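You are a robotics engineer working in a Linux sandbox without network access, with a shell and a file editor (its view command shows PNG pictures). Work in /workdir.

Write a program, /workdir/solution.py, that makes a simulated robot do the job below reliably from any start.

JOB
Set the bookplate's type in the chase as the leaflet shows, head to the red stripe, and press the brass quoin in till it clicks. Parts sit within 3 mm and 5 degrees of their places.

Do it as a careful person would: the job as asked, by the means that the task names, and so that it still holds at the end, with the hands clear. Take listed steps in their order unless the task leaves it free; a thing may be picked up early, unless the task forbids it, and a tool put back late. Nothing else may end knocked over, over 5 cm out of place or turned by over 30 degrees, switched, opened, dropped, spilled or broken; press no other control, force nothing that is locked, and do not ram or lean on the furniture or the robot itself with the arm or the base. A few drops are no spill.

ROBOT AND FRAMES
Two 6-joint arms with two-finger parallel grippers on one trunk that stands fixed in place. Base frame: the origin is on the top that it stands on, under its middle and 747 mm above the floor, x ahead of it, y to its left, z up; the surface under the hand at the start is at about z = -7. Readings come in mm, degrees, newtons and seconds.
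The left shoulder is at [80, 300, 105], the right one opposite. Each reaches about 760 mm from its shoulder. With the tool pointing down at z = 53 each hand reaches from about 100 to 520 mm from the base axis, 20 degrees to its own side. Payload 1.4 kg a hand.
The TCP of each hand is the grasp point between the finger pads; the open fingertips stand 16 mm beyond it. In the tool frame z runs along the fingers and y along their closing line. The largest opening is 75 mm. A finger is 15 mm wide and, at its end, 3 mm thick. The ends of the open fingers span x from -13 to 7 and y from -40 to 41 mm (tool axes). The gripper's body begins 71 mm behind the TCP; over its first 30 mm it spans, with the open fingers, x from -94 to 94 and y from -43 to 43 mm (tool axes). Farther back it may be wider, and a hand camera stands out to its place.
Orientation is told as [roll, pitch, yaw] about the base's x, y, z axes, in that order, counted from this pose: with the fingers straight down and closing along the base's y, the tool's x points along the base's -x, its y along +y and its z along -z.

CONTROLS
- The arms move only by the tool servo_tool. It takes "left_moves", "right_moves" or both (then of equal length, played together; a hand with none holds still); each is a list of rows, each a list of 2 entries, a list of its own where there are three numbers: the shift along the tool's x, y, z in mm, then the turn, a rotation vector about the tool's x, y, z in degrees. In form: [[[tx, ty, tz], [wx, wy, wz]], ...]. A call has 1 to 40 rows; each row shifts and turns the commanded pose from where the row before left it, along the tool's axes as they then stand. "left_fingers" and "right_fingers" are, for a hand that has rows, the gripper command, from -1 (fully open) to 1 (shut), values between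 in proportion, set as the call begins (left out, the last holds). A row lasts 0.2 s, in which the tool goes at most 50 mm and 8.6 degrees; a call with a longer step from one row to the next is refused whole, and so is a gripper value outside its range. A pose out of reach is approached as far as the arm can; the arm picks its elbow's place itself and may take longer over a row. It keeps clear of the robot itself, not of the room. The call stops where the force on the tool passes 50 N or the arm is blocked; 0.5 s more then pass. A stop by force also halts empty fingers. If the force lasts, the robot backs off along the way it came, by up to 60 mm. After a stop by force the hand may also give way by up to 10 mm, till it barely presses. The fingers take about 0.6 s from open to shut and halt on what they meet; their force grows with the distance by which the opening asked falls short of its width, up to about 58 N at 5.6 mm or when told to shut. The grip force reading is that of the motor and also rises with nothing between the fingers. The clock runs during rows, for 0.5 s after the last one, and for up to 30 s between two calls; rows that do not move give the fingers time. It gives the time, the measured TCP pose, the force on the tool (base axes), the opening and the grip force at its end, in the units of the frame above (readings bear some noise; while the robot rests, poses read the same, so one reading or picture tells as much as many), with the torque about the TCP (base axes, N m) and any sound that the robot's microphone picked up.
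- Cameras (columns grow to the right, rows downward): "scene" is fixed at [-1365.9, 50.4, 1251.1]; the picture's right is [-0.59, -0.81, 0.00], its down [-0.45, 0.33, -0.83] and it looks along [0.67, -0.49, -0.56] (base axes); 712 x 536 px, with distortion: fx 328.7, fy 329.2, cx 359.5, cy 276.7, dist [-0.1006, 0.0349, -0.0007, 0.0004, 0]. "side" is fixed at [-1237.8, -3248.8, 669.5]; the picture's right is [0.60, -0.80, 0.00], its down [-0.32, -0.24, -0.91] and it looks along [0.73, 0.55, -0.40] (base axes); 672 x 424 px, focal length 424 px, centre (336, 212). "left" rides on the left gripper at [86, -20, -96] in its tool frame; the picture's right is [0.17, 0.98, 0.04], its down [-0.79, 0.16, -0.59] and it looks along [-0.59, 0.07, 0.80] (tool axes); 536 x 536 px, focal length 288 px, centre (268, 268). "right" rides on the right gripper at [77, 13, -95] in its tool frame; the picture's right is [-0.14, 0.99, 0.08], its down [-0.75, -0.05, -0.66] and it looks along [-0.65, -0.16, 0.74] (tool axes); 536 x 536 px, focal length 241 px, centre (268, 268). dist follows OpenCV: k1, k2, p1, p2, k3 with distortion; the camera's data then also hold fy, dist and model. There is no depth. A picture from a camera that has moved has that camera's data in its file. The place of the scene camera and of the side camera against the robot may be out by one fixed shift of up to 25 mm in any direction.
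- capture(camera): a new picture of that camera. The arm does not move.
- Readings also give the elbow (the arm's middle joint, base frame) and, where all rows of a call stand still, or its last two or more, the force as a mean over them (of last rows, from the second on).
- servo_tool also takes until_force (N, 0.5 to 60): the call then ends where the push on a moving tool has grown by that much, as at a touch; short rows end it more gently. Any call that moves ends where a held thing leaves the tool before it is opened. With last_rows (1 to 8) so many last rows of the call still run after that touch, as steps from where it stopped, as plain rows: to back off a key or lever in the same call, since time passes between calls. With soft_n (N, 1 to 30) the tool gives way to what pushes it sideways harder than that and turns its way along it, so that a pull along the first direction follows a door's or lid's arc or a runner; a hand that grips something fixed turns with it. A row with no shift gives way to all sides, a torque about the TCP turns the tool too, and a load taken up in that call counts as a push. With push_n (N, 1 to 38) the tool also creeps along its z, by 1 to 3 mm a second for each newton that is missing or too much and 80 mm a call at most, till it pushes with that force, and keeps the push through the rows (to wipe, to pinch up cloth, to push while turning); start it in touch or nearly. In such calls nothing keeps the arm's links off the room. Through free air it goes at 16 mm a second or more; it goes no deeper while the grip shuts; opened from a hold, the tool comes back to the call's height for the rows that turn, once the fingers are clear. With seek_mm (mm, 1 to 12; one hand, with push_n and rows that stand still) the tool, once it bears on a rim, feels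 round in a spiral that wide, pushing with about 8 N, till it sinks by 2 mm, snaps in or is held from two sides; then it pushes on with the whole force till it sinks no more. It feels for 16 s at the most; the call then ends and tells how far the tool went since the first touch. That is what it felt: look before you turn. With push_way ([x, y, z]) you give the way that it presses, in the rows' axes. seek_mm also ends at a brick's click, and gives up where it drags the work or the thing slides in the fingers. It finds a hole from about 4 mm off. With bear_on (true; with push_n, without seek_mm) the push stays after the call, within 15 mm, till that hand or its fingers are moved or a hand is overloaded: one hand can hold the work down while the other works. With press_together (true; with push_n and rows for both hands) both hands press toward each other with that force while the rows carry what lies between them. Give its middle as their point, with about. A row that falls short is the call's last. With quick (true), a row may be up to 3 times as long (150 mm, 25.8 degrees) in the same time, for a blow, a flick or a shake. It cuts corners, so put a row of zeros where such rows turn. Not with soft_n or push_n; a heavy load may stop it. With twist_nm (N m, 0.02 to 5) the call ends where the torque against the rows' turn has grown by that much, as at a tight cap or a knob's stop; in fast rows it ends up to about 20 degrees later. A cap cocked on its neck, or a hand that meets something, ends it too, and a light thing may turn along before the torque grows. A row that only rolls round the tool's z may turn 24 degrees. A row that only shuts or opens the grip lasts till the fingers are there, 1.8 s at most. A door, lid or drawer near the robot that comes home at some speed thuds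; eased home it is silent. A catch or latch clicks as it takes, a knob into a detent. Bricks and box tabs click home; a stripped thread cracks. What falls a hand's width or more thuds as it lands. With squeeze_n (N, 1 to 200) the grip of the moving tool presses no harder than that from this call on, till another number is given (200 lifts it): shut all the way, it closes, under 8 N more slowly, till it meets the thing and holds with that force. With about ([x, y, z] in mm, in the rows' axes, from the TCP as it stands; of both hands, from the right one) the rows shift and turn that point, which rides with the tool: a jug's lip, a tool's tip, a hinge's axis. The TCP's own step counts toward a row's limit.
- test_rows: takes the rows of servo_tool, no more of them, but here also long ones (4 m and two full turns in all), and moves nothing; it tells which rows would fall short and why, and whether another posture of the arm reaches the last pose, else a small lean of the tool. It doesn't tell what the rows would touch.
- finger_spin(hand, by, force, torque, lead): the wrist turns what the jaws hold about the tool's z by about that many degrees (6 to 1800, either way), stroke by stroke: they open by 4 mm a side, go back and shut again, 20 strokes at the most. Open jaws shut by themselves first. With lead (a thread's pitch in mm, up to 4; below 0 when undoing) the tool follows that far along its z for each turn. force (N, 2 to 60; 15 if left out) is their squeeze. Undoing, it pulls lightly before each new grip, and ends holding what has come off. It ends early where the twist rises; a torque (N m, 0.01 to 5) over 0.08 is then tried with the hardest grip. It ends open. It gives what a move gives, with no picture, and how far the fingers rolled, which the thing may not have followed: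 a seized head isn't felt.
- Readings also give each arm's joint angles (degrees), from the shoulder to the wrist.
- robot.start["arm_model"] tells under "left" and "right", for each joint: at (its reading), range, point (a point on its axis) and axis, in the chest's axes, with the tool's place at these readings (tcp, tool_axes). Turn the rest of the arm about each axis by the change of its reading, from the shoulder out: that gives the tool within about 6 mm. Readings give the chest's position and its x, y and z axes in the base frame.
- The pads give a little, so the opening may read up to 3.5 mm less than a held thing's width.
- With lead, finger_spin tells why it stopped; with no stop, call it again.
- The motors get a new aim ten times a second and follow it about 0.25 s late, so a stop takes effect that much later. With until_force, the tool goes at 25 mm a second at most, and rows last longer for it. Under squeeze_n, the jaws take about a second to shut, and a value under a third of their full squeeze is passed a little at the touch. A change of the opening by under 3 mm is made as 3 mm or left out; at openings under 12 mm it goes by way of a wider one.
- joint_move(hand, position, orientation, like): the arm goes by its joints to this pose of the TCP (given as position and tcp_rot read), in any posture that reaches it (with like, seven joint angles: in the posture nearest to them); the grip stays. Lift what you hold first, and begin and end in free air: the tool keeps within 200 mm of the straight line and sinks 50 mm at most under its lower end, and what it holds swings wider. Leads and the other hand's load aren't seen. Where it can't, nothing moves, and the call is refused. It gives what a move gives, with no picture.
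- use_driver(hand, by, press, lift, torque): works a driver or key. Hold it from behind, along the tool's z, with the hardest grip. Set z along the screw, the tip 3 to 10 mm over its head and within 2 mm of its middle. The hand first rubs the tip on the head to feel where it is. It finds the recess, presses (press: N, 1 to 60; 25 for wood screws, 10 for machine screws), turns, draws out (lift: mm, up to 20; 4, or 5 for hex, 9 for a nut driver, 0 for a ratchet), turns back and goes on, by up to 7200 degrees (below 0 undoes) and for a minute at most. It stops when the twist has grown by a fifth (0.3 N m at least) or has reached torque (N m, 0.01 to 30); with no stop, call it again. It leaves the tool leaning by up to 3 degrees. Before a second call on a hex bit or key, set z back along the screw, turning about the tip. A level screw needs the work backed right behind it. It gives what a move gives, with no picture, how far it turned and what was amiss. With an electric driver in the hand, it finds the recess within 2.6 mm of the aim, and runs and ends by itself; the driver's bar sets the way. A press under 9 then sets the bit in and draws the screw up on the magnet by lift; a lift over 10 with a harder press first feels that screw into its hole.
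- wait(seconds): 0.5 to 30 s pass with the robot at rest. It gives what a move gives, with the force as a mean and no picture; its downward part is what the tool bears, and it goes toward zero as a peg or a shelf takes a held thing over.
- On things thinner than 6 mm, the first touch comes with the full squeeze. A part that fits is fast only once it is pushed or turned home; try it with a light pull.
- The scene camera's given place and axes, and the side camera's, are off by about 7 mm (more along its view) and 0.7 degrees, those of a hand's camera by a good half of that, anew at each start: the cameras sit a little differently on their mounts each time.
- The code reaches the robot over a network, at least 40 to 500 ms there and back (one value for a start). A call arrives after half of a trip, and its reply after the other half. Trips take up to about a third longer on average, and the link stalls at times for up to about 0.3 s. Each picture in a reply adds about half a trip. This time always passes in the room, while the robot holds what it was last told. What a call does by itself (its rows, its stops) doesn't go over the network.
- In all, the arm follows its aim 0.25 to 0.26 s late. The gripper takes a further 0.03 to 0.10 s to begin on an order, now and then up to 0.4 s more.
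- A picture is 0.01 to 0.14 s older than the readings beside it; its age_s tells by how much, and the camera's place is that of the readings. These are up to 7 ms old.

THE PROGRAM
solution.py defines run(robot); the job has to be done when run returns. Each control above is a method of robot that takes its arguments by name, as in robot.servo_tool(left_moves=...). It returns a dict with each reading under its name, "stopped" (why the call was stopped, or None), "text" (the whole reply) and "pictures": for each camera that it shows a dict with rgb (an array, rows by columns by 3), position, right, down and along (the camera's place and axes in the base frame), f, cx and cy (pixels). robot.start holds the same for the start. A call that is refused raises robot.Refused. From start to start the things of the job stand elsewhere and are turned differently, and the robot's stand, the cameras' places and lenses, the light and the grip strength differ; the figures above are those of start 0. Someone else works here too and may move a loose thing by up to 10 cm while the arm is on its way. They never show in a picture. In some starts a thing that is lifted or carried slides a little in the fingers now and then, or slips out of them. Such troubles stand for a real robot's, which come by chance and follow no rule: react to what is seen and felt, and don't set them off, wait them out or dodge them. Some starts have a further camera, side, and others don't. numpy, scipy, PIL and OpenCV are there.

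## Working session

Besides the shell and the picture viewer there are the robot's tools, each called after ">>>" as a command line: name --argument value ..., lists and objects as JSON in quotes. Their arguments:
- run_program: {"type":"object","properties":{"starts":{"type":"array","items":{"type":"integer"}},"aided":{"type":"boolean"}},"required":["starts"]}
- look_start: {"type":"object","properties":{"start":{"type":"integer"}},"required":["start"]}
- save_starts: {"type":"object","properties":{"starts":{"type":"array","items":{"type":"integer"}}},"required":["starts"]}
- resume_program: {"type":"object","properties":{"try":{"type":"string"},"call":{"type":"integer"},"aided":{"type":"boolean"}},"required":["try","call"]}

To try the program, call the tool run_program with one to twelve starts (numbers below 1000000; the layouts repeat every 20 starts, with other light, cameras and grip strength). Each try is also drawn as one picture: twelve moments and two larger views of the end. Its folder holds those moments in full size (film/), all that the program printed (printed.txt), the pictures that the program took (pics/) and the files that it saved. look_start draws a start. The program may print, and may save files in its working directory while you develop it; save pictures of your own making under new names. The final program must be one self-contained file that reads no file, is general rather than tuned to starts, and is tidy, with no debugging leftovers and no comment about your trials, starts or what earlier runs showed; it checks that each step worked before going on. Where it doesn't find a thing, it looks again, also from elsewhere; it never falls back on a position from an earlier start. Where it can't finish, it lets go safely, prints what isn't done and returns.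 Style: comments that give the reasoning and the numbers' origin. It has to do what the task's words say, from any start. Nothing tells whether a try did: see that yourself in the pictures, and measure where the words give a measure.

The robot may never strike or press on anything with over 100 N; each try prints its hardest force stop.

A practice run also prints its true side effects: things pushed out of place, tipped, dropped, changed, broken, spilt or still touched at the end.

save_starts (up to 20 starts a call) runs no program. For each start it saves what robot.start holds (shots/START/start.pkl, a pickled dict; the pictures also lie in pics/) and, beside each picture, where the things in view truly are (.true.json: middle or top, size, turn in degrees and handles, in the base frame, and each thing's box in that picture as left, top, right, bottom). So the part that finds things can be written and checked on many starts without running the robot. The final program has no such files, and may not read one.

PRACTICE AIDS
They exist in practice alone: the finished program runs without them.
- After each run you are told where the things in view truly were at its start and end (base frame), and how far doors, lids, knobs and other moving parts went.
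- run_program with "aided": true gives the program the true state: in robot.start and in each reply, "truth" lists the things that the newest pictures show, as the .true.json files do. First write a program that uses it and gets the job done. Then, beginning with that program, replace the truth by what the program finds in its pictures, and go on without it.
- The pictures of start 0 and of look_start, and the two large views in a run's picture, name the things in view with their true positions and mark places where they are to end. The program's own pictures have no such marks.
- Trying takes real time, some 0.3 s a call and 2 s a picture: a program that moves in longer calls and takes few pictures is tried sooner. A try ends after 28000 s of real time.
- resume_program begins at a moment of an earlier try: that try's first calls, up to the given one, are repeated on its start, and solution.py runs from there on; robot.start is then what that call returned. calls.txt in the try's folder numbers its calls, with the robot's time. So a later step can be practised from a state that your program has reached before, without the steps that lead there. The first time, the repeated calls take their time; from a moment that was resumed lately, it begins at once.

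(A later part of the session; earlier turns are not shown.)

```bash
cd /workdir && sed -n 898,1300p solution.py
```

```text
# ======================================================================================
# The parts. All sizes were measured by fitting these models to pictures of the things,
# and hold for a chase of 188 mm; the whole set scales with the chase.
# A part's axes, and the chase's: x along the line, y to the head, z up from its underside.
# ======================================================================================

BLOCK_LENGTH, BLOCK_HEIGHT, INK_HEIGHT = 34.2, 21.55, 23.5
# Each block's width and the outline of its mirrored letter (ink to the right of the way;
# holes after a bar). F and P are not in the bookplate; they are known so as to be left alone.
BLOCKS = {
    "star": (37.5, "0,17.1 2.2,5.2 8.7,8.7 5.2,2.2 17.2,0 5.2,-2.2 8.7,-8.7 2.2,-5.2 0,-17.1 -2.2,-5.2 "
                   "-8.7,-8.7 -5.2,-2.2 -17.2,0 -5.2,2.2 -8.7,8.7 -2.2,5.2"),
    "E": (24.1, "-10.5,15 10.4,15 10.3,8.4 8.1,8.4 8.1,-8.4 10.3,-8.4 10.4,-15 -10.4,-15 -10.4,-2.2 -5.6,-2.2 "
                "-5.1,-8.5 0.5,-8.6 0.5,-3.1 -3.5,-3.1 -3.5,3.6 0.5,3.6 0.5,8.6 -5.1,8.5 -5.6,3.1 -10.5,3.1"),
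    "X": (27.1, "-10.9,15 -2.6,15 -2.6,8.7 -3.6,8.6 -1.9,4.1 0.6,8.6 -0.3,8.5 -0.4,15 11.4,15 11.3,8.4 9.5,8.4 "
                "4.9,1.1 10.1,-8.5 11.8,-8.4 11.9,-15 2.8,-15 2.9,-8.7 4.7,-8.6 2.1,-3.2 -1.1,-8.7 0.6,-8.8 "
                "0.7,-15 -12,-15 -11.8,-8.5 -10.1,-8.4 -4.7,0.3 -9,8.4 -10.8,8.4"),
    "L": (22.6, "-3.1,15 9.6,15 9.4,8.5 7.5,8.5 7.5,-8.4 9.4,-8.4 9.6,-15 -9.6,-15 -9.6,-1.5 -5.1,-1.5 "
                "-4.5,-8.5 0,-8.5 0,8.5 -3,8.5"),
    "I": (14.1, "-5.5,15 5.5,15 5.4,8.4 3.4,8.4 3.4,-8.4 5.4,-8.4 5.5,-15 -5.5,-15 -5.4,-8.4 -3.4,-8.4 "
                "-3.4,8.4 -5.4,8.4"),
    "B": (25.6, "11.2,15 11,8.4 8.9,8.4 8.9,-8.5 11,-8.5 11.2,-15 -3.1,-15 -7.7,-13.9 -10.5,-10.7 -11.2,-6 "
                "-10.3,-2.1 -8.2,0.5 -10.1,3 -10.9,7 -10,11.2 -7.3,14 -3,15 "
                "| -1.7,8.6 -3.1,6.9 -3.1,4.8 -1.7,3.1 1.5,3 1.5,8.6 "
                "| -1.9,-2.5 -3.6,-4.3 -3.5,-6.8 -1.9,-8.6 1.5,-8.7 1.5,-2.4"),
    "R": (28.6, "12.7,15 12.6,8.5 10.3,8.5 10.3,-8.5 12.7,-8.5 12.8,-15 0.4,-15 0.5,-8.4 2.4,-8.4 2.4,-3 "
                "-0.5,-3.1 -1.6,-4.9 -1.9,-11 -3.3,-13.9 -6,-15 -12.8,-15 -12.7,-8.5 -10.1,-8.5 -9.6,-3.2 "
                "-7.8,0 -10.1,2.8 -11,7 -9.9,11.4 -6.9,14.1 -3.1,15 "
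                "| -1,8.6 -2.6,6.9 -2.7,4.5 -1.2,2.6 2.4,2.4 2.4,8.7"),
    "S": (21.2, "-8.5,14.4 -5.1,14.3 -4.6,12.4 -1.5,14.4 2,15.1 5.9,13.8 8.2,10.8 9.2,6.5 8.8,1.9 6.9,-1.8 "
                "3.4,-3.7 -1.1,-5.2 -2.4,-7.3 -1.1,-9.6 2.1,-9 4.6,-5 8.9,-4.7 8.9,-14.4 5.5,-14.4 4.9,-12.4 "
                "1.9,-14.4 -1.6,-15.1 -5.7,-14 -8.3,-10.8 -9.1,-6 -8.5,-1.2 -6.5,2.2 -2.8,4 1.2,5.5 2.4,7.5 "
                "1.2,9.5 -1.7,9 -4,5.4 -8.5,5"),
    "F": (20.0, "-8.3,15 8.3,15 8.3,8.3 6.4,8.3 6.4,-8.5 8.3,-8.5 8.3,-15 -2.8,-15 -2.8,-8.5 0.4,-8.5 0.4,-3.2 "
                "-2.6,-3.2 -2.6,3.5 0.4,3.5 0.4,8.4 -4.3,8.4 -4.3,2.4 -8.3,2.4"),
    "P": (30.0, "13.4,15 13.4,8.3 10.6,8.3 10.6,-8.5 13.4,-8.5 13.4,-15 -3.6,-15 -3.6,-8.5 1.5,-8.5 1.5,-4.2 "
                "-4.5,-3.8 -9.8,-1.8 -12.5,1.5 -13.3,5.7 -12.3,10 -9.3,13.3 -4,15 "
                "| -2,8.3 -4,6.5 -4,4.2 -2,2.4 1.6,2.1 1.6,8.5"),
}
# The forme as the leaflet shows it from above, stripe at the top, in the order of its steps.
FORME = [["star", "X", "E", "star"], ["reglet"], ["S", "I", "R", "B", "I", "L"], ["bar"], ["quoin"]]


def corners(low, high):
    return np.array(list(itertools.product(*zip(low, high))), float)


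def centred(width, length, height, bottom=0.0):
    return np.array([[-width / 2, -length / 2, bottom], [width / 2, length / 2, height]])


class Kind:
    """A sort of part at this start's size: its edges with and without the letter, its bounds, and the
    box that it is held by."""

    def __init__(self, name, body, scale, ink=()):
        shape = copy.deepcopy(body)
        top = (shape.pieces[:, 0, 2] > BLOCK_HEIGHT - 0.1) & bool(ink)
        shape.pieces[top, 4, :2] = shape.pieces[top, 2:4, :2].sum(1)  # a block's top is lighter than what is round it
        for outline in ink:
            for a, b in zip(outline, np.roll(outline, -1, axis=0)):
                # The letter's flanks are dark too, so on the near side its outline lies at their foot.
                inward = np.array([b[1] - a[1], a[0] - b[0], 0]) / norm(b - a)
                for height, facing in ((BLOCK_HEIGHT, -inward), (INK_HEIGHT, inward + [0, 0, 0.2])):
                    shape.line([*a, height], [*b, height], (facing, facing), inward, step=3)
        self.name, self.body, self.shape = name, body.scaled(scale), shape.scaled(scale)
        self.bounds = np.array([self.shape.pieces[:, 0].min(0), self.shape.pieces[:, 0].max(0)])
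        self.size = self.bounds[1] - self.bounds[0]
        self.handle = self.shape.boxes[-1]
        self.ink = [outline * scale for outline in ink]
        self.either_way = name in ("star", "I", "reglet", "bar", "quoin")  # the same after a half turn

    def seated(self, pose):
        """Turned as in this pose, but centred over the origin and resting on z = 0."""
        points = carry(pose, corners(*self.bounds))
        return shift(*-points.mean(0)[:2], -points[:, 2].min()) @ pose

    def rests(self):
        """The ways in which it can lie, upright first; the others are half turns of these."""
        return [self.seated(pose) for pose in (np.eye(4), turn(0, 90), turn(1, 90))[:3 if self.ink else 2]]

    def stands(self):
        """The ways in which it can be put down, upright first. The hand can turn a part far only about the
        fingers' closing line, so one that lies on the wrong face is righted by way of a third."""
        turns = [(0, 0), (0, 90), (0, -90), (1, 90), (1, -90)][:3 if self.name == "quoin" else 5]
        return [self.seated(turn(*way)) for way in turns]

    def half_turns(self, pose):
        """This pose, and those with the same outline in which the letter or the tab points another way."""
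        middle = shift(*self.body.boxes[0].mean(0))
        axes = (0, 1, 2) if self.ink else (1,) if self.name == "quoin" else ()
        poses = [pose] + [pose @ middle @ turn(axis, 180) @ inv(middle) for axis in axes]
        lowest = [carry(way, corners(*self.bounds))[:, 2].min() for way in poses]
        return [shift(z=lowest[0] - low) @ way for way, low in zip(poses, lowest)]

    @functools.cache
    def face(self, step):
        """Points over a block's top and a rim round it, and how light they should look."""
        half = np.ceil((self.size[:2] / 2 + 1.5) / step).astype(int)
        x, y = np.meshgrid(*((np.arange(-n, n) + 0.5) * step for n in half))
        fine = np.full((8 * len(x), 8 * len(x.T)), 0.3, np.float32)
        for outlines, level in (([corners(*self.bounds)[[0, 2, 6, 4], :2]], 1), (self.ink, 0)):
            cv2.fillPoly(fine, [np.int32((outline / step + half) * 8) for outline in outlines], level)
        picture = cv2.resize(cv2.GaussianBlur(fine, (0, 0), 4), x.shape[::-1], interpolation=cv2.INTER_AREA)
        return np.dstack([x, y, 0 * x + self.size[2] - 1]), picture  # halfway up the letter


def make_block(name, scale):
    width, text = BLOCKS[name]
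    ink = [np.array([point.split(",") for point in outline.split()], float) for outline in text.split("|")]
    return Kind(name, Shape().box(*centred(width, BLOCK_LENGTH, BLOCK_HEIGHT), step=3), scale, ink)


def make_kinds(scale):
    kinds = {name: make_block(name, scale) for name in BLOCKS}
    for name, thickness in (("reglet", 9.0), ("bar", 17.1)):
        kinds[name] = Kind(name, Shape().box(*centred(126.2, thickness, 20.1)), scale)
    # The quoin's body tapers over its lowest 5 mm; on it stands a tab to hold it by.
    quoin, profile = Shape(), np.array([[-6.1, 0], [-8.1, 5], [-8.1, 20.1], [8.1, 20.1], [8.1, 5], [6.1, 0]])
    sides = np.roll(profile, -1, axis=0) - profile
    normals = np.c_[np.zeros(6), -sides[:, 1], sides[:, 0]] / norm(sides)[:, None]
    for i, (point, side) in enumerate(zip(profile, sides)):
        if i not in (1, 4):
            quoin.line([-35.1, *point], [35.1, *point], normals[[i - 1, i]])
        for end in (-1, 1):
            quoin.line([35.1 * end, *point], [35.1 * end, *point + side], (normals[i], (end, 0, 0)), step=3)
    quoin.solid(*centred(70.2, 16.2, 20.1, bottom=4)).box(*centred(28, 7.8, 34.2, bottom=20.1), step=3)
    kinds["quoin"] = Kind("quoin", quoin, scale)
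    return kinds


class Chase:
    """A frame on a plate. At its foot two shoulders leave a pocket for the quoin."""

    def __init__(self, pose=np.eye(4), scale=1.0):
        self.pose, self.scale = pose, scale
        floor, rim, wall, head, shoulder, pocket = 11.15, 23.05, 64.1, 56.15, -44.0, 36.25
        self.floor, self.rim, self.head = scale * floor, scale * rim, scale * head
        shape = Shape().box(*centred(187.6, 171.7, floor), step=6).box(*centred(171.3, 155.4, rim, floor), step=6)
        shape.boxes = shape.boxes[:1]
        right = np.array([[pocket, -head], [pocket, shoulder], [wall, shoulder], [wall, head]])
        inside = np.r_[right, right[::-1] * [-1, 1]]
        for a, b in zip(inside, np.roll(inside, -1, axis=0)):
            inward = np.r_[a[1] - b[1], b[0] - a[0], 0] / norm(b - a)
            shape.line([*a, rim], [*b, rim], ((0, 0, 1), inward), step=5)
            shape.line([*a, floor], [*b, floor], (inward, inward), step=6)
        self.stripe = np.array([[-30.3, 60.85, rim], [30.3, 60.85, rim], [30.3, 73.4, rim], [-30.3, 73.4, rim]])
        for a, b in zip(self.stripe, np.roll(self.stripe, -1, axis=0)):
            shape.line(a, b)
        for sign, solid in itertools.product((-1, 1), ([[0, head, 0], [85.6, 77.7, rim]],
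                                                       [[0, -head, 0], [85.6, -77.7, rim]],
                                                       [[wall, -head, 0], [85.6, head, rim]],
                                                       [[pocket, -head, 0], [wall, shoulder, rim]])):
            shape.solid(*np.sort(np.multiply(solid, [sign, 1, 1]), axis=0))
        self.shape, self.stripe = shape.scaled(scale), self.stripe * scale
        self.type_top = (floor + INK_HEIGHT) * scale

    def covers(self, point, margin=0.0):
        return (abs(carry(inv(self.pose), point)[..., :2]) < self.shape.boxes[0, 1, :2] + margin).all(-1)


class Thing:
    """A part as last seen, and how well the picture matched it."""

    def __init__(self, kind, pose, score):
        self.kind, self.pose, self.score = kind, pose, score
        self.lead = 0.0  # by how much the near views have, in sum, matched this pose better than its half turn

    @property
    def shape(self):
        return self.kind.shape

    @property
    def middle(self):
        return carry(self.pose, self.kind.bounds.mean(0))

    @property
    def corners(self):
        return carry(self.pose, corners(*self.kind.bounds))

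    def distance_to(self, points):
        local = carry(inv(self.pose), points)
        return norm(local - np.clip(local, *self.kind.bounds))


# ======================================================================================
# Finding things in pictures
# ======================================================================================

BENCH = np.array([[-60.0, -580.0], [720.0, 660.0]])  # the corners of what the arms can reach


def around(point, radius):
    return np.asarray(point)[:2] + [[-radius], [radius]]


def level_grid(area, step, height):
    x, y = np.mgrid[area[0, 0]:area[1, 0]:step, area[0, 1]:area[1, 1]:step]
    return np.dstack([x, y, 0 * x + height])


def best_views(views, points, count):
    """The views that show the points best: most of them, large, and from above."""
    def worth(view):
        return view.shows(points).mean() ** 4 * view.eye[2] / norm(view.eye - points.mean(0)) ** 3

    return sorted((view for view in views if view.shows(points).mean() > 0.3), key=worth)[:-count - 1:-1]


def fit_lying(views, shape, guess, others=(), reach=4.0):
    """Fit something that lies on a level surface: it can only slide and turn about the upright."""
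    upright = abs(guess[2, :3]) > 0.7
    return fit_edges(views, shape, guess, np.r_[3.0 * ~upright, 4.0 * upright, 0], reach, others)


def refit_lying(views, shape, guess, mm, degrees, others=()):
    """As fit_lying, from a guess that may be out by so much."""
    upright = abs(guess[2, :3]) > 0.7
    guess = search_edges(views, shape, guess, np.r_[mm * ~upright, degrees * upright], others)
    return fit_lying(views, shape, guess, others, reach=3)


def outline_candidates(views, shape, rest, area, floor, count, allowed=lambda point: True):
    """Poses at which the top edges of a shape, lying as `rest`, match the views' edges best.
    All views are laid onto the level of that top, where only edges of that height agree."""
    middles, halves = carry(rest, shape.pieces[:, 0]), shape.pieces[:, 1] @ rest[:3, :3].T
    top = middles[:, 2] > middles[:, 2].max() - 1.1
    middles, halves, height = middles[top, :2] @ [1, 1j], halves[top, :2] @ [1, 1j], middles[top, 2].mean()
    step = 2.0 if np.ptp(area, axis=0).max() > 400 else 1.0
    points = level_grid(area, step, floor + height)
    edges, weights = np.zeros(points.shape[:2]), 1e-6
    for view in views if step > 1 else best_views(views, points[::8, ::8].reshape(-1, 3), 5):
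        weight = cv2.erode(view.shows(points).astype(np.float32), np.ones((5, 5))) * sharpness(view, points)
        field = edge_field(sample(view.rgb, view.project(points)), 0.7, 0.06)
        edges, weights = edges + weight * (field @ np.complex64([1, -1j])), weights + weight
    size = [fft.next_fast_len(n) for n in points.shape[:2]]
    spectrum = fft.fft2(ndimage.gaussian_filter(np.complex64(edges / weights), 0.6), size)
    dots = (middles[:, None] + halves[:, None] * [-0.67, 0, 0.67]).ravel() / step
    twice = np.repeat(halves**2 / abs(halves), 3)
    best, best_yaw = np.zeros(size), np.zeros(size)
    for yaw in np.arange(0, 360, 3 if abs(middles).max() > 40 else 6):
        spin, pattern = np.exp(1j * np.radians(yaw)), np.zeros(size, np.complex64)
        at = np.round(dots * spin)
        np.add.at(pattern, (at.real.astype(int), at.imag.astype(int)), twice * spin**2)
        match = fft.ifft2(spectrum * fft.fft2(pattern).conj()).real
        best_yaw[match > best] = yaw
        best = np.maximum(best, match)
    peaks = np.argwhere((best == ndimage.maximum_filter(best, int(16 / step))) & (best > 0))
    spots = area[0] + step * peaks[np.argsort(-best[tuple(peaks.T)])]
    spots = itertools.islice((spot for spot in spots if allowed(np.r_[spot, floor + 8])), count)
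    return [flat(*spot, floor, best_yaw[tuple(np.int32((spot - area[0]) / step + 0.5))]) @ rest for spot in spots]


def hue_at(views, points):
    """The hue of these points against the mat's, as the best views of them have it."""
    found = [hue(sample(view.rgb, view.project(points)[None]))[0][view.shows(points)] - view.tint
             for view in best_views(views, points, 3)]
    return np.concatenate(found).mean(0) if found else np.zeros(2)


def find_chase(views, area=BENCH, scales=(0.94, 1.0, 1.06)):
    found = []
    for scale in scales:
        model = Chase(scale=scale)
        guesses = outline_candidates(views, model.shape, np.eye(4), area, 0.0, 2)
        for guess in guesses + [guess @ turn(2, 180) for guess in guesses]:
            shown = best_views(views, carry(guess, model.shape.pieces[:, 0]), 6)
            fit = fit_edges(shown, model.shape, guess, [3, 3, 0, 0, 0, 3, 0.03], reach=6)
            chase = Chase(fit.pose, scale * fit.size)
            if hue_at(views, carry(chase.pose, (chase.stripe + chase.stripe.mean(0)) / 2))[0] > 0.2:
                found.append((fit.score, chase))
    score, chase = max(found, key=lambda pair: pair[0], default=(0, None))
    if score < 0.45:
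        raise Trouble("the chase was not found")
    return chase


def face_match(view, kind, pose, others=()):
    """How like its letter a block's face looks (a correlation; 0 if it is hidden or turned away)."""
    points, expected = kind.face(round(np.clip(0.9 * norm(view.eye - pose[:3, 3]) / view.focal, 0.5, 1.5), 1))
    # Only an upright block's face is sure to be lighter than what is round it.
    seen = (abs(points[..., :2]) < kind.size[:2] / 2 - 1).all(2) | (pose[2, 2] > 0.9)
    points = carry(pose, points)
    seen &= view.shows(points)
    for shape, place in others:
        seen &= ~hidden_by(shape.boxes, place, points.reshape(-1, 3), view.eye).reshape(seen.shape)
    if seen.mean() < 0.4 or (view.eye - points[0, 0]) @ pose[:3, 2] < 0.2 * norm(view.eye - points[0, 0]):
        return 0.0
    found, expected = sample(view.yellow, view.project(points))[seen], expected[seen]
    faint = 0.05 * found.mean() + 1  # a pattern as faint as the mat's ruling does not count
    return float(np.cov(found, expected)[0, 1] / (np.hypot(found.std(), faint) * expected.std() + 1e-6))


def read_block(view, kinds, spot, radius, floor=0.0, others=()):
    """The upright block near a spot, as the kind and pose that match best."""
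    step = round(np.clip(norm(view.eye - spot) / view.focal, 0.8, 1.3), 1)
    half = int((radius + 22) / step)
    x, y = np.meshgrid(*[(np.arange(-half, half) + 0.5) * step] * 2)
    patch = np.dstack([x, y, 0 * x + kinds[0].size[2] - 1])
    image = cv2.GaussianBlur(view.yellow, (0, 0), 0.5)
    guesses = []
    for yaw in range(0, 360, 8):
        frame = flat(*spot[:2], floor, yaw)
        picture = sample(image, view.project(carry(frame, patch)))
        for kind in kinds:
            match = cv2.matchTemplate(picture, kind.face(step)[1], cv2.TM_CCOEFF_NORMED)
            offsets = (np.dstack(np.indices(match.shape)[::-1]) - np.array(match.shape[::-1]) // 2) * step
            peak = np.unravel_index(np.where(norm(offsets) <= radius, match, -1).argmax(), match.shape)
            guesses.append(Thing(kind, frame @ shift(*offsets[peak]), match[peak]))
    tried = []
    for guess in sorted(guesses, key=lambda thing: -thing.score):
        if len(tried) < 5 and not any(t.kind is guess.kind and apart(t.pose, guess.pose)[1] < 20 for t in tried):
            pose = fit_lying([view], guess.shape, guess.pose, others, reach=3).pose
            tried.append(Thing(guess.kind, pose, face_match(view, guess.kind, pose, others)))
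    return max(tried, key=lambda thing: thing.score)


def contrast(view):
    """How much the brightness changes round each pixel: a letter stands out even on the wooden bench."""
    return cv2.morphologyEx(np.log(np.float32(view.rgb[..., 1]) + 20), cv2.MORPH_GRADIENT, np.ones((5, 5)))


def patches(views, area, feature, known):
    """The middles of the patches of about a block's size in which a feature stands out, the clearest
    first. The `known` things (shape, pose) are blotted out."""
    def blotted(view):
        image = feature(view)
        for shape, pose in known:
            points = carry(pose, shape.pieces[:, 0])
            if view.shows(points).any():
                hull = cv2.convexHull(np.int32(view.project(points)))
                cv2.polylines(cv2.fillConvexPoly(image, hull, 0), [hull], True, 0, 7)
        return image

    points = level_grid(area, 3.0, 15.0)
    level = np.float32(from_above(views, points, blotted) + 0 * points[..., 0])
    # Whatever goes on for 90 mm in some direction is the ground, not a block.
    rods = [cv2.line(np.zeros((31, 31), np.uint8), *np.int32(15.5 + np.outer([15, -15], way[:2, 0])), 1)
            for way in turn(2, np.arange(0, 180, 10))]
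    level -= np.max([cv2.morphologyEx(level, cv2.MORPH_OPEN, rod) for rod in rods], axis=0)
    level = cv2.GaussianBlur(level, (0, 0), 3.5)
    peaks = (level == ndimage.maximum_filter(level, 7)) & (level > 0.06)
    return points[peaks][np.argsort(-level[peaks])]


def best_way(views, kind, guess, others):
    """A lying part, fitted by its body's edges from a guess and from that guess's half turns.
    Where a block's face is in view, its letter has to bear the pose out."""
    found = []
    for pose in kind.half_turns(guess):
        fit = fit_lying(views, kind.body, pose, others)
        faces = [match - 0.4 for view in views if kind.ink and (match := face_match(view, kind, fit.pose, others))]
        score = fit.score * fit.count / (fit.count + 15) + 0.3 * np.mean(faces or 0)
        found.append(Thing(kind, fit.pose, score + 0.02 * (pose is guess)))
        if fit.score < 0.3 and kind.ink:
            break
    return max(found, key=lambda thing: thing.score)


def find_level(views, kind, area, floor, others, allowed):
    """Likely poses of a part that lies flat on a level, any way up."""
    count = int(np.clip(np.ptp(area, axis=0).max() / 40, 2, 25))
    return [best_way(best_views(views, carry(guess, corners(*kind.bounds)), 4), kind, guess, others)
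            for rest in kind.rests() for guess in outline_candidates(views, kind.body, rest, area, floor, count, allowed)]


def find_leaning(views, kind, area, floor, others, allowed):
    """Likely poses of a part that leans on something. To any one view it still looks much as if it lay flat,
    so such outlines are tilted and slid along the line of sight at random, ever less, till all views agree."""
    random, middle, found = np.random.default_rng(0), kind.bounds.mean(0), []
    tilts = np.minimum(0.35, 16 / np.sqrt((kind.size**2).sum() - kind.size**2))  # radians: 8 mm at a corner
    rounds = [(share, [cv2.GaussianBlur(view.edges, (0, 0), 2.8 * share) for view in views]) for share in (1, 0.6, 0.35, 0.2)]
    for view, rest in itertools.product(views, kind.rests()):
        for guess in outline_candidates([view], kind.body, rest, area, floor, 5, allowed):
            poses = guess[None]
            for share, fields in rounds:
                poses = random.choice(poses, 400) @ shift(*middle)
                slide, sideways, turns = share * random.normal(size=(3, len(poses), 3))
                poses[:, :3, 3] += 14 * slide[:, :1] * (view.eye - poses[:, :3, 3]) / view.eye[2] + 2 * sideways
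                poses[:, :3, :3] = poses[:, :3, :3] @ Rotation.from_rotvec(tilts * turns).as_matrix()
                poses = poses @ shift(*-middle)
                match = edge_match(views, fields, kind.body.pieces[::2], poses)
                poses = poses[np.argsort(-match)[:8]]
            if allowed(carry(poses[0], middle)) and carry(poses[0], corners(*kind.bounds))[:, 2].min() > -5:
                found.append(Thing(kind, poses[0], match.max()))
    fits = [fit_edges(views, kind.body, thing.pose, [2] * 3 + [4] * 3 + [0], 3, others)
            for thing in sorted(found, key=lambda thing: thing.score)[-10:]]
    return [best_way(views, kind, fit.pose, others) for fit in fits]


# ======================================================================================
# Keeping track of what is where
# ======================================================================================

def nearest_way(pose, other):
    """The pose or its half turn, whichever is nearer to the other."""
    return min(pose, pose @ turn(2, 180), key=lambda way: apart(way, other)[1])


class Slot:
    """A place in the forme (its middle on the floor, in the chase's axes) and the part that is set there."""
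```

```bash
cd /workdir && sed -n 1300,1680p solution.py
```

```text
    """A place in the forme (its middle on the floor, in the chase's axes) and the part that is set there."""

    def __init__(self, kind, line, place, closes_line):
        self.kind, self.line, self.place, self.closes_line = kind, line, np.array(place), closes_line
        self.thing, self.pushes = None, 0


class Stock:
    """The chase and the parts as last seen: loose, held, or set in their slots."""

    def __init__(self, views, leaflet):
        self.chase, self.leaflet = find_chase(views), leaflet
        self.kinds = make_kinds(self.chase.scale)
        # The spare letters vary in size by themselves.
        self.letters = [self.kinds[name] for name in BLOCKS]
        self.letters += [make_block(name, size * self.chase.scale) for name in "FP" for size in (0.9, 1.1)]
        self.slots, self.loose, self.held = [], [], None
        self.lumps = []  # where something wooden lies that could not be read
        self.spares = []  # those of them that were there at first, when no part was missing
        y = self.chase.head
        for line, names in enumerate(FORME):
            sizes = np.array([self.kinds[name].size for name in names])
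            xs = np.cumsum(sizes[:, 0]) - sizes[:, 0] / 2 - sizes[:, 0].sum() / 2
            self.slots += [Slot(self.kinds[name], line, [x, y - sizes[0, 1] / 2, self.chase.floor], x == xs[-1])
                           for name, x in zip(names, xs)]
            y -= sizes[0, 1]
        self.add_new(views, BENCH)
        self.spares = [] if self.missing else list(self.lumps)

    @property
    def filled(self):
        return [slot for slot in self.slots if slot.thing]

    @property
    def lying(self):
        return self.loose + [slot.thing for slot in self.filled]

    @property
    def missing(self):
        """The kinds of which fewer are known than the forme needs."""
        known = collections.Counter(thing.kind for thing in self.lying + [self.held] if thing)
        return list(collections.Counter(slot.kind for slot in self.slots) - known)

    def screens(self, but=None):
        """What may hide something else from a camera."""
        return [(thing.shape, thing.pose) for thing in self.lying + [self.chase, self.held] if thing not in (but, None)]

    def is_new(self, point, margin=4.0):
        """True if nothing known takes up this point."""
        local, boxes = carry(inv(self.chase.pose), point), self.chase.shape.boxes
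        in_chase = ((local > boxes[:, 0]) & (local < boxes[:, 1])).all(1).any()
        return not (in_chase or self.leaflet.hides(point)) and all(thing.distance_to(point) > margin for thing in self.lying)

    def offset(self, slot, pose=None):
        """Shift and turn of a pose (or of the slot's part) from the slot's place, in the chase's axes."""
        local = shift(*-slot.place) @ inv(self.chase.pose) @ (slot.thing.pose if pose is None else pose)
        return to_vector(nearest_way(local, np.eye(4)) if slot.kind.either_way else local)

    def extent(self, slots):
        """The corners of the set parts' common bounds, in the chase's axes."""
        points = carry(inv(self.chase.pose), np.concatenate([slot.thing.corners for slot in slots]))
        return points.min(0), points.max(0)

    # ---------------------------------------------------------------- close to where it was

    def see_loose(self, view, thing):
        kind, others = thing.kind, self.screens(but=thing)
        upright = bool(kind.ink) and thing.pose[2, 2] > 0.999
        if upright:
            found = read_block(view, self.letters, thing.middle, 15, thing.pose[2, 3], others)
        else:
            found = best_way([view], kind, refit_lying([view], kind.body, thing.pose, 10, 8, others).pose, others)
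        if found.score < 0.48 or found.kind is not kind:
            self.loose.remove(thing)
            raise Trouble(f"the {kind.name} is not where it was")
        thing.pose = nearest_way(found.pose, thing.pose) if upright or kind.either_way else found.pose
        self.lumps = [spot for spot in self.lumps if self.is_new(spot, 12)]

    def see_head(self, views, thing):
        """Tell a letter's head from its foot; False while that is in doubt. Those of the S differ by only
        0.4 mm at the serifs, less than a pixel, so all near views have a say. One gives about 0.04, +- 0.02."""
        if thing.kind.either_way or thing.pose[2, 2] < 0.999:
            return True
        others = self.screens(but=thing)
        for view, half in itertools.product(views, (0, 1)):
            fit = refit_lying([view], thing.shape, thing.pose @ turn(2, 180 * half), 3, 0, others)
            thing.lead += (-1) ** half * (fit.score + face_match(view, thing.kind, fit.pose, others))
        if thing.lead < 0:
            thing.pose, thing.lead = thing.pose @ turn(2, 180), -thing.lead
        return thing.lead > 0.03

    def strangers(self, view, spot, radius):
        """Note wooden things near a spot that were not known. True if there are any."""
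        spots = [other for other in patches([view], around(spot, radius + 40), warmth, self.screens())
                 if norm((other - spot)[:2]) < radius and self.is_new(other, 12)
                 and all(norm(other - lump) > 25 for lump in self.lumps)]
        self.lumps += spots
        return bool(spots)

    def move_chase(self, pose):
        for slot in self.filled:
            slot.thing.pose = pose @ inv(self.chase.pose) @ slot.thing.pose
        self.chase.pose = pose

    def see_chase(self, view):
        chase, others = self.chase, self.screens(but=self.chase)
        guess = flat(*chase.pose[:2, 3], 0, yaw_of(chase.pose))
        guess = search_edges([view], chase.shape, guess, np.array([10, 10, 0, 0, 0, 4]), others)
        fit = fit_edges([view], chase.shape, guess, [3, 3, 1, 0.4, 0.4, 2, 0], others=others)
        if fit.score < 0.35:
            raise Trouble("the chase is not where it was")
        self.move_chase(fit.pose)

    def see_set(self, views, slots):
        """Fit the chase and these slots' parts anew, view by view, since the views' own places differ by a
        millimetre or so. Gives the slots whose parts some view misses and none bears out."""
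        best, bar = {}, self.slots[-2]
        for view in views:
            self.see_chase(view)
            for slot in slots[::-1]:
                thing, others = slot.thing, self.screens(but=slot.thing)
                # A neighbour's edges can pass for a part's own. So a long step has to fit clearly better,
                # and there has to be room for it, which the bar takes away.
                near, far = (refit_lying([view], thing.shape, thing.pose, [3, mm, 0], 4, others) for mm in (2, 9))
                has_room = not bar.thing or slot is bar
                fit = far if has_room and far.score > near.score + 0.08 else near
                # In poor light a letter's edges fade, yet it can still be read.
                score = max(fit.score, face_match(view, thing.kind, fit.pose) - 0.2 if thing.kind.ink else 0)
                if fit.count > (0.15 if score > 0.3 else 0.25) * len(thing.shape.pieces) and score > best.get(slot, -1):
                    best[slot] = score
                    if score > 0.3:
                        thing.pose = fit.pose
        return [slot for slot, score in best.items() if score <= 0.3]

    # ---------------------------------------------------------------- anywhere in an area

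    def is_gone(self, views, thing, shape):
        fit = fit_lying(views, shape, thing.pose, self.screens(but=thing), reach=3)
        return fit.count > 0.3 * len(shape.pieces) and fit.score < 0.35

    def update(self, views, spot, radius):
        """Bring everything round a spot up to date."""
        chase, area = self.chase, np.clip(around(spot, radius), *BENCH)
        if chase.covers(spot, radius) and self.is_gone(views, chase, chase.shape):
            self.move_chase(find_chase(views, around(chase.pose[:, 3], 260), [chase.scale]).pose)
        gone = [thing for thing in self.loose if norm(thing.middle - spot) < radius
                and self.is_gone(best_views(views, thing.corners, 3), thing, thing.kind.body)]
        self.loose = [thing for thing in self.loose if thing not in gone]
        at_chase = best_views(views, carry(chase.pose, chase.shape.pieces[:, 0]), 3) if chase.covers(spot, 100) else []
        for slot in self.see_set(at_chase[::-1], self.filled):
            slot.thing = None
        self.add_new(views, area, at_chase)
        for slot, thing in itertools.product(self.slots, self.loose):
            # So near its place, a part will be squared up by those that are set after it.
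            if not slot.thing and thing.kind is slot.kind and (abs(self.offset(slot, thing.pose)) < [5, 16, 3, 5, 5, 10]).all():
                self.loose.remove(thing)
                slot.thing = thing

    def add_new(self, views, area, at_chase=()):
        """Read the upright blocks that are not known yet, then look for whatever is still missing:
        on the mat, and in the views `at_chase` also in, on and against the chase."""
        spots = patches(views, area, warmth, self.screens())
        self.read(views, spots)
        if any(kind.ink for kind in self.missing):
            self.read(views, patches(views, area, contrast, self.screens()))
        for kind in sorted(self.missing, key=lambda kind: bool(kind.ink)):
            areas = [around(spot, 50) for spot in spots if self.is_new(spot, 12)] if kind.ink else [area]
            self.seek(views, kind, areas, at_chase)
        self.lumps = [spot for spot in self.lumps if (np.clip(spot[:2], *area) != spot[:2]).any()]
        self.lumps += [spot for spot in spots if self.is_new(spot, 12)]

    def read(self, views, spots):
        reads = [read_block(view, self.letters, spot, 20) for spot in spots if self.is_new(spot)
                 for view in best_views(views, spot + corners(*centred(36, 36, 8)), 2)]
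        for block in sorted(reads, key=lambda block: -block.score):
            if block.score > 0.72 and self.is_new(block.middle, 6) and not self.chase.covers(block.middle):
                self.loose.append(block)

    def seek(self, views, kind, areas, at_chase):
        """Look for a part that lies any way up."""
        chase, known = self.chase, (self.screens(), self.is_new)
        found = [thing for area in areas for thing in find_level(views, kind, area, 0.0, *known)
                 if not kind.ink or all(norm(thing.middle - spot) > 18 for spot in self.spares)]
        for floor in (chase.floor, chase.rim, chase.type_top) if at_chase else ():
            found += find_level(at_chase, kind, around(chase.pose[:, 3], 170), floor, *known)
            for thing in find_leaning(at_chase, kind, around(chase.pose[:, 3], 199), floor, *known):
                found.append(Thing(kind, thing.pose, thing.score - 0.1))  # so free a fit scores that much more by chance
        for view, slot in itertools.product(at_chase, self.slots):
            if kind.ink and slot.kind is kind and not slot.thing:  # among its neighbours only its letter stands out
                block = read_block(view, [kind], carry(chase.pose, slot.place), 8, chase.floor, self.screens())
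                found += [Thing(kind, block.pose, block.score - 0.1)] if self.is_new(block.middle) else []
        for thing in found:
            # Wood and brass are mostly warmer than what is round them; the bar is as grey as the mat.
            inner, outer = (hue_at(views, thing.middle + share * (thing.corners - thing.middle)) for share in (0.3, [2, 2, 0]))
            thing.score += np.clip(0.3 * (inner - outer).sum() - 0.04, -0.05, 0.05) * (-1 if kind.name == "bar" else 1)
        self.loose += sorted((thing for thing in found if thing.score > 0.5), key=lambda thing: thing.score)[-1:]


# ======================================================================================
# Where there is room. The leaflet is found by its outline. Bottles, bookends, cloth and
# walls are all paler than the mat: they are where most views see something pale.
# ======================================================================================

ROOM = np.array([[-200.0, -720.0], [860.0, 800.0]])
FOOT_PLATE = centred(86, 216, 22)  # under each arm


def cells_of(points, table, step):
    """Index into a 2-D or 3-D table over the room."""
    index = ((points[..., :table.ndim] - np.r_[ROOM[0], 0][:table.ndim]) / step + 0.5).astype(int)
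    return tuple(np.moveaxis(np.clip(index, 0, np.array(table.shape) - 1), -1, 0))


def is_grey(hues):
    """Neither as orange as the bench nor as green as the other mat."""
    return (hues.sum(-1) < 0.3) & (hues @ [-1, 1] < 0.25)


def bare_mat(view, grid):
    """The corners of those quarters of the mat's cells of which the view shows both ruled sides."""
    ruling = np.zeros(view.rgb.shape[:2], np.uint8)
    cv2.polylines(ruling, list(np.int32(view.pieces[is_grey(view.piece_hues - view.tint)].round())), False, 1, 3)
    crossings, ways = np.array(list(itertools.product(itertools.product(range(-18, 19), repeat=2),
                                                      itertools.product((-0.5, 0.5), repeat=2)))).swapaxes(0, 1)

    def in_quarters(shares):
        return (crossings[:, None] + ways[:, None] * shares) * GRID_PITCH @ grid[:3, :2].T + grid[:3, 3]

    seen = True
    for side in np.eye(2):
        points = in_quarters(np.outer(np.linspace(0.2, 1, 5), side))
        seen &= (sample(ruling, view.project(points)) * view.shows(points)).sum(1) >= 4
    return in_quarters([[0, 0], [1, 0], [1, 1], [0, 1]])[seen]


def foreignness(view, quarters):
    """How likely each pixel shows something that stands on the bench: 0 for wood, the green mat, and the grey
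    mat as far as it goes on from its ruled quarters without an edge; 1 for what is paler than that; else 0.6."""
    small = cv2.resize(cv2.medianBlur(view.rgb, 9), None, fx=0.25, fy=0.25, interpolation=cv2.INTER_AREA)
    level, grey, square = np.log(small.mean(2, dtype=np.float32) + 20), is_grey(hue(small) - view.tint), np.ones((3, 3))
    ruled = np.zeros_like(level)
    for quarter in view.project(quarters):
        cv2.fillConvexPoly(ruled, np.int32(quarter - 1.5), 1, shift=2)
    smooth = grey & (view.open_sight[2::4, 2::4] > 0) & (cv2.morphologyEx(level, cv2.MORPH_GRADIENT, square) < 0.08)
    regions, count = ndimage.label(ndimage.binary_opening(smooth, square))
    mat = np.float32(np.r_[0, ndimage.mean(ruled, regions, 1 + np.arange(count)) > 0.1][regions])
    total, weight = (sum(cv2.GaussianBlur(image, (0, 0), width) / width**2 for width in (3, 10, 40))
                     for image in (mat * level, mat))
    foreign = np.clip(0.6 + 2 * (level - total / (weight + 1e-20)), 0.6, 1) * grey * (1 - cv2.dilate(mat, square))
    return cv2.resize(foreign, tuple(view.size))


class Leaflet:
    """A board of 430 by 308 mm that leans back by 30 degrees. Its foot is a long pale edge that faces the robot."""

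    BOARD = np.array([[-215, 154, 272], [-215, 0, 4.7], [215, 0, 4.7], [215, 154, 272]])
    DEPTH = 200  # with its prop

    def __init__(self, views, grid):
        outline = Shape()
        for (a, b), outward in zip(itertools.pairwise(self.BOARD), ((-1, 0, 0), (0, -1, 0), (1, 0, 0))):
            outline.line(a, b, [(0, -0.87, 0.5)] * 2, outward, step=12)

        def best_of(guesses):
            fits = [(fit_edges(views, outline.scaled(size), pose, [20, 8, 0, 0, 0, 3, 0.04], reach=16), size)
                    for pose, size in guesses]
            return max(fits, key=lambda pair: pair[0].score * (pair[0].count > 100))

        fit, size = best_of((pose, 0.9) for pose in self.pale_edges(views, grid))
        fit, size = best_of((fit.pose @ shift(x), size) for x in range(-50, 51, 20) for size in (0.92, 1.02))
        # It may have caught on the printed frame, 10 mm inside either side.
        fit, size = best_of((fit.pose @ shift(x), size * fit.size + more) for x in (-5, 0, 5) for more in (0, 0.025, 0.05))
        if fit.score < 0.4:
            raise Trouble("the leaflet was not found")
        self.frame = fit.pose @ np.diag([size * fit.size] * 3 + [1])

    def pale_edges(self, views, grid):
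        """Poses along the four clearest edges of the board's length, with grey in front and pale behind."""
        points = level_grid(BENCH + [[250, 0], [100, 0]], 5.0, self.BOARD[1, 2])
        pale = np.float32(from_above(views, points, lambda view: foreignness(view, bare_mat(view, grid)) ** 2))
        wood = np.float32(from_above(views, points, warmth))
        yaws, matches = np.arange(-150, -29, 3), []
        for yaw in yaws:
            behind, before = (cv2.line(np.zeros((91, 91), np.float32), *np.int32(45.5 + ends[:, 1::-1]), 1, 2)
                              for ends in carry(turn(2, yaw), [[[-42, y, 0], [42, y, 0]] for y in (2, -3)]))
            matches.append((cv2.filter2D(pale, -1, behind - before) - cv2.filter2D(wood, -1, before)) / behind.sum())
        match, yaw = np.max(matches, axis=0), yaws[np.argmax(matches, axis=0)]
        peaks = np.argwhere(match == ndimage.maximum_filter(match, 21))
        return [flat(*points[i, j, :2], 0, yaw[i, j]) for i, j in peaks[np.argsort(-match[tuple(peaks.T)])[:4]]]

    def height_at(self, spots, margin):
        x, y, _ = np.moveaxis(carry(inv(self.frame), spots), -1, 0)
        height = np.interp(y + margin, self.BOARD[2:, 1], [0, self.BOARD[3, 2]]) * self.frame[2, 2]
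        return height * (abs(x) < self.BOARD[3, 0] + margin) * (y < self.DEPTH + margin)

    def hides(self, point):
        """True behind the board, where its own pictures seem to lie when they are taken for things on the bench."""
        x, y, _ = carry(inv(self.frame), point)
        return y > 0 and abs(x) < self.BOARD[3, 0] + y

    def mask(self, view):
        """1 where the view shows the board."""
        edges = np.linspace(self.BOARD[:2], self.BOARD[:1:-1], 20)
        points = carry(self.frame, np.linspace(edges[:, 0], edges[:, 1], 20))
        ahead, mask = points[(points - view.eye) @ view.pose[:3, 2] > 10], np.zeros(view.rgb.shape[:2], np.float32)
        return cv2.fillConvexPoly(mask, cv2.convexHull(np.int32(view.project(ahead))), 1) if len(ahead) else mask


class Room:
    STEP = 10.0

    def __init__(self, views, grid):
        self.grid, self.leaflet, self.spots = grid, Leaflet(views, grid), level_grid(ROOM, self.STEP, 0.0)
        self.levels = np.arange(30, 300, 20)  # from just over the parts, of which some are pale too
        self.air = self.spots[:, :, None] + np.outer(self.levels, [0, 0, 1])
        self.votes, self.voices = np.zeros((2, *self.air.shape[:3]), np.float32)
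        self.ruled, self.known = np.zeros((2, *self.spots.shape[:2]), bool)
        self.cameras, self.open_mat, self.doubt = [], None, None
        for view in views:
            self.take_in(view)

    def take_in(self, view):
        """Let a view vote on every cell of air that it shows, unless a like view has done so."""
        if not view.on_grid or any(max(np.divide(apart(view.pose, pose), (60, 20))) < 1 for pose in self.cameras):
            return
        quarters = bare_mat(view, self.grid)
        if len(quarters) < 6:
            return
        self.cameras.append(view.pose)
        self.ruled[cells_of(quarters, self.ruled, self.STEP)] = True
        shown = view.shows(self.air)
        pixels = tuple(np.int32(view.project(self.air[shown]) + 0.5).T[::-1])
        # Against the leaflet nothing can be told.
        voice = (1 - self.leaflet.mask(view)[pixels]) * np.minimum(300 / norm(self.air[shown] - view.eye), 1) ** 2
        self.voices[shown] += voice
        self.votes[shown] += voice * foreignness(view, quarters)[pixels]

    def settle(self, stock):
        """Work out for each cell of air how likely it is taken up, with a soft rim of about 20 mm."""
        self.known |= stock.chase.covers(self.spots, 15)
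        for thing in stock.lying:
            self.known |= thing.distance_to(self.spots) < 18
        for side in SIDE:
            self.known |= (abs(self.spots - foot_of(side))[..., :2] < FOOT_PLATE[1, :2] + 15).all(2)
        share = (self.votes + 0.13) / (self.voices + 0.25)  # what no view shows comes out slightly doubtful
        solid = np.clip((share - 0.45) / 0.3, 0, 1) * ~self.known[..., None]
        solid = np.minimum.accumulate(solid, axis=2)  # nothing floats
        heights = np.arange(0, 400, self.STEP)
        solid = solid[..., abs(heights[:, None] - self.levels).argmin(1)] * (heights < 300)
        solid += 2 * (heights < self.leaflet.height_at(self.spots, 0)[..., None])
        self.open_mat = ndimage.binary_closing(self.ruled, np.ones((12, 12))) & (solid[..., 0] < 0.3)
        # Window sills overhang the bench at wrist height, from 80 mm beyond the ruling's far and left ends.
        local = carry(inv(self.grid), self.spots)[..., :2]
        solid[(local > np.percentile(local[self.ruled], 98, axis=0) + 80).any(2), 9:] = 1
        for lump in stock.lumps:  # often only one flank of it was seen
            solid[norm(self.spots - lump) < 35, :5] += 0.3
        self.doubt = ndimage.gaussian_filter(np.float32(solid), 1.2)


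# ======================================================================================
# Choosing grips and ways
# ======================================================================================

HOVER = 50.0  # a carried part's underside is this high: over the filled chase, which is 37 at most
SPARE = 16.0  # the fingers come down this much wider than the part
WRIST_MOTOR = corners((55, -30, -105), (100, 30, -40))  # it stands out ahead of the wrist; in the axes of its link
PAD = np.array([0.0, 0.0, TIP])  # midway between the fingers' ends


# One hand takes a part and brings it to a stop on the mat, or to the chase (stop: None). `hold` is the tool's
# pose in the part's axes, `price` that of getting there. With an opening of 0 the shut fingers shove the part.
Step = collections.namedtuple("Step", "thing arm hold width opening stop price")


def cheapest(prices, what, spot=None):
    """The index of the lowest price."""
    if prices.min() == np.inf:
        raise NoWay(f"no way was found to {what}", spot)
    return np.unravel_index(prices.argmin(), prices.shape)
```

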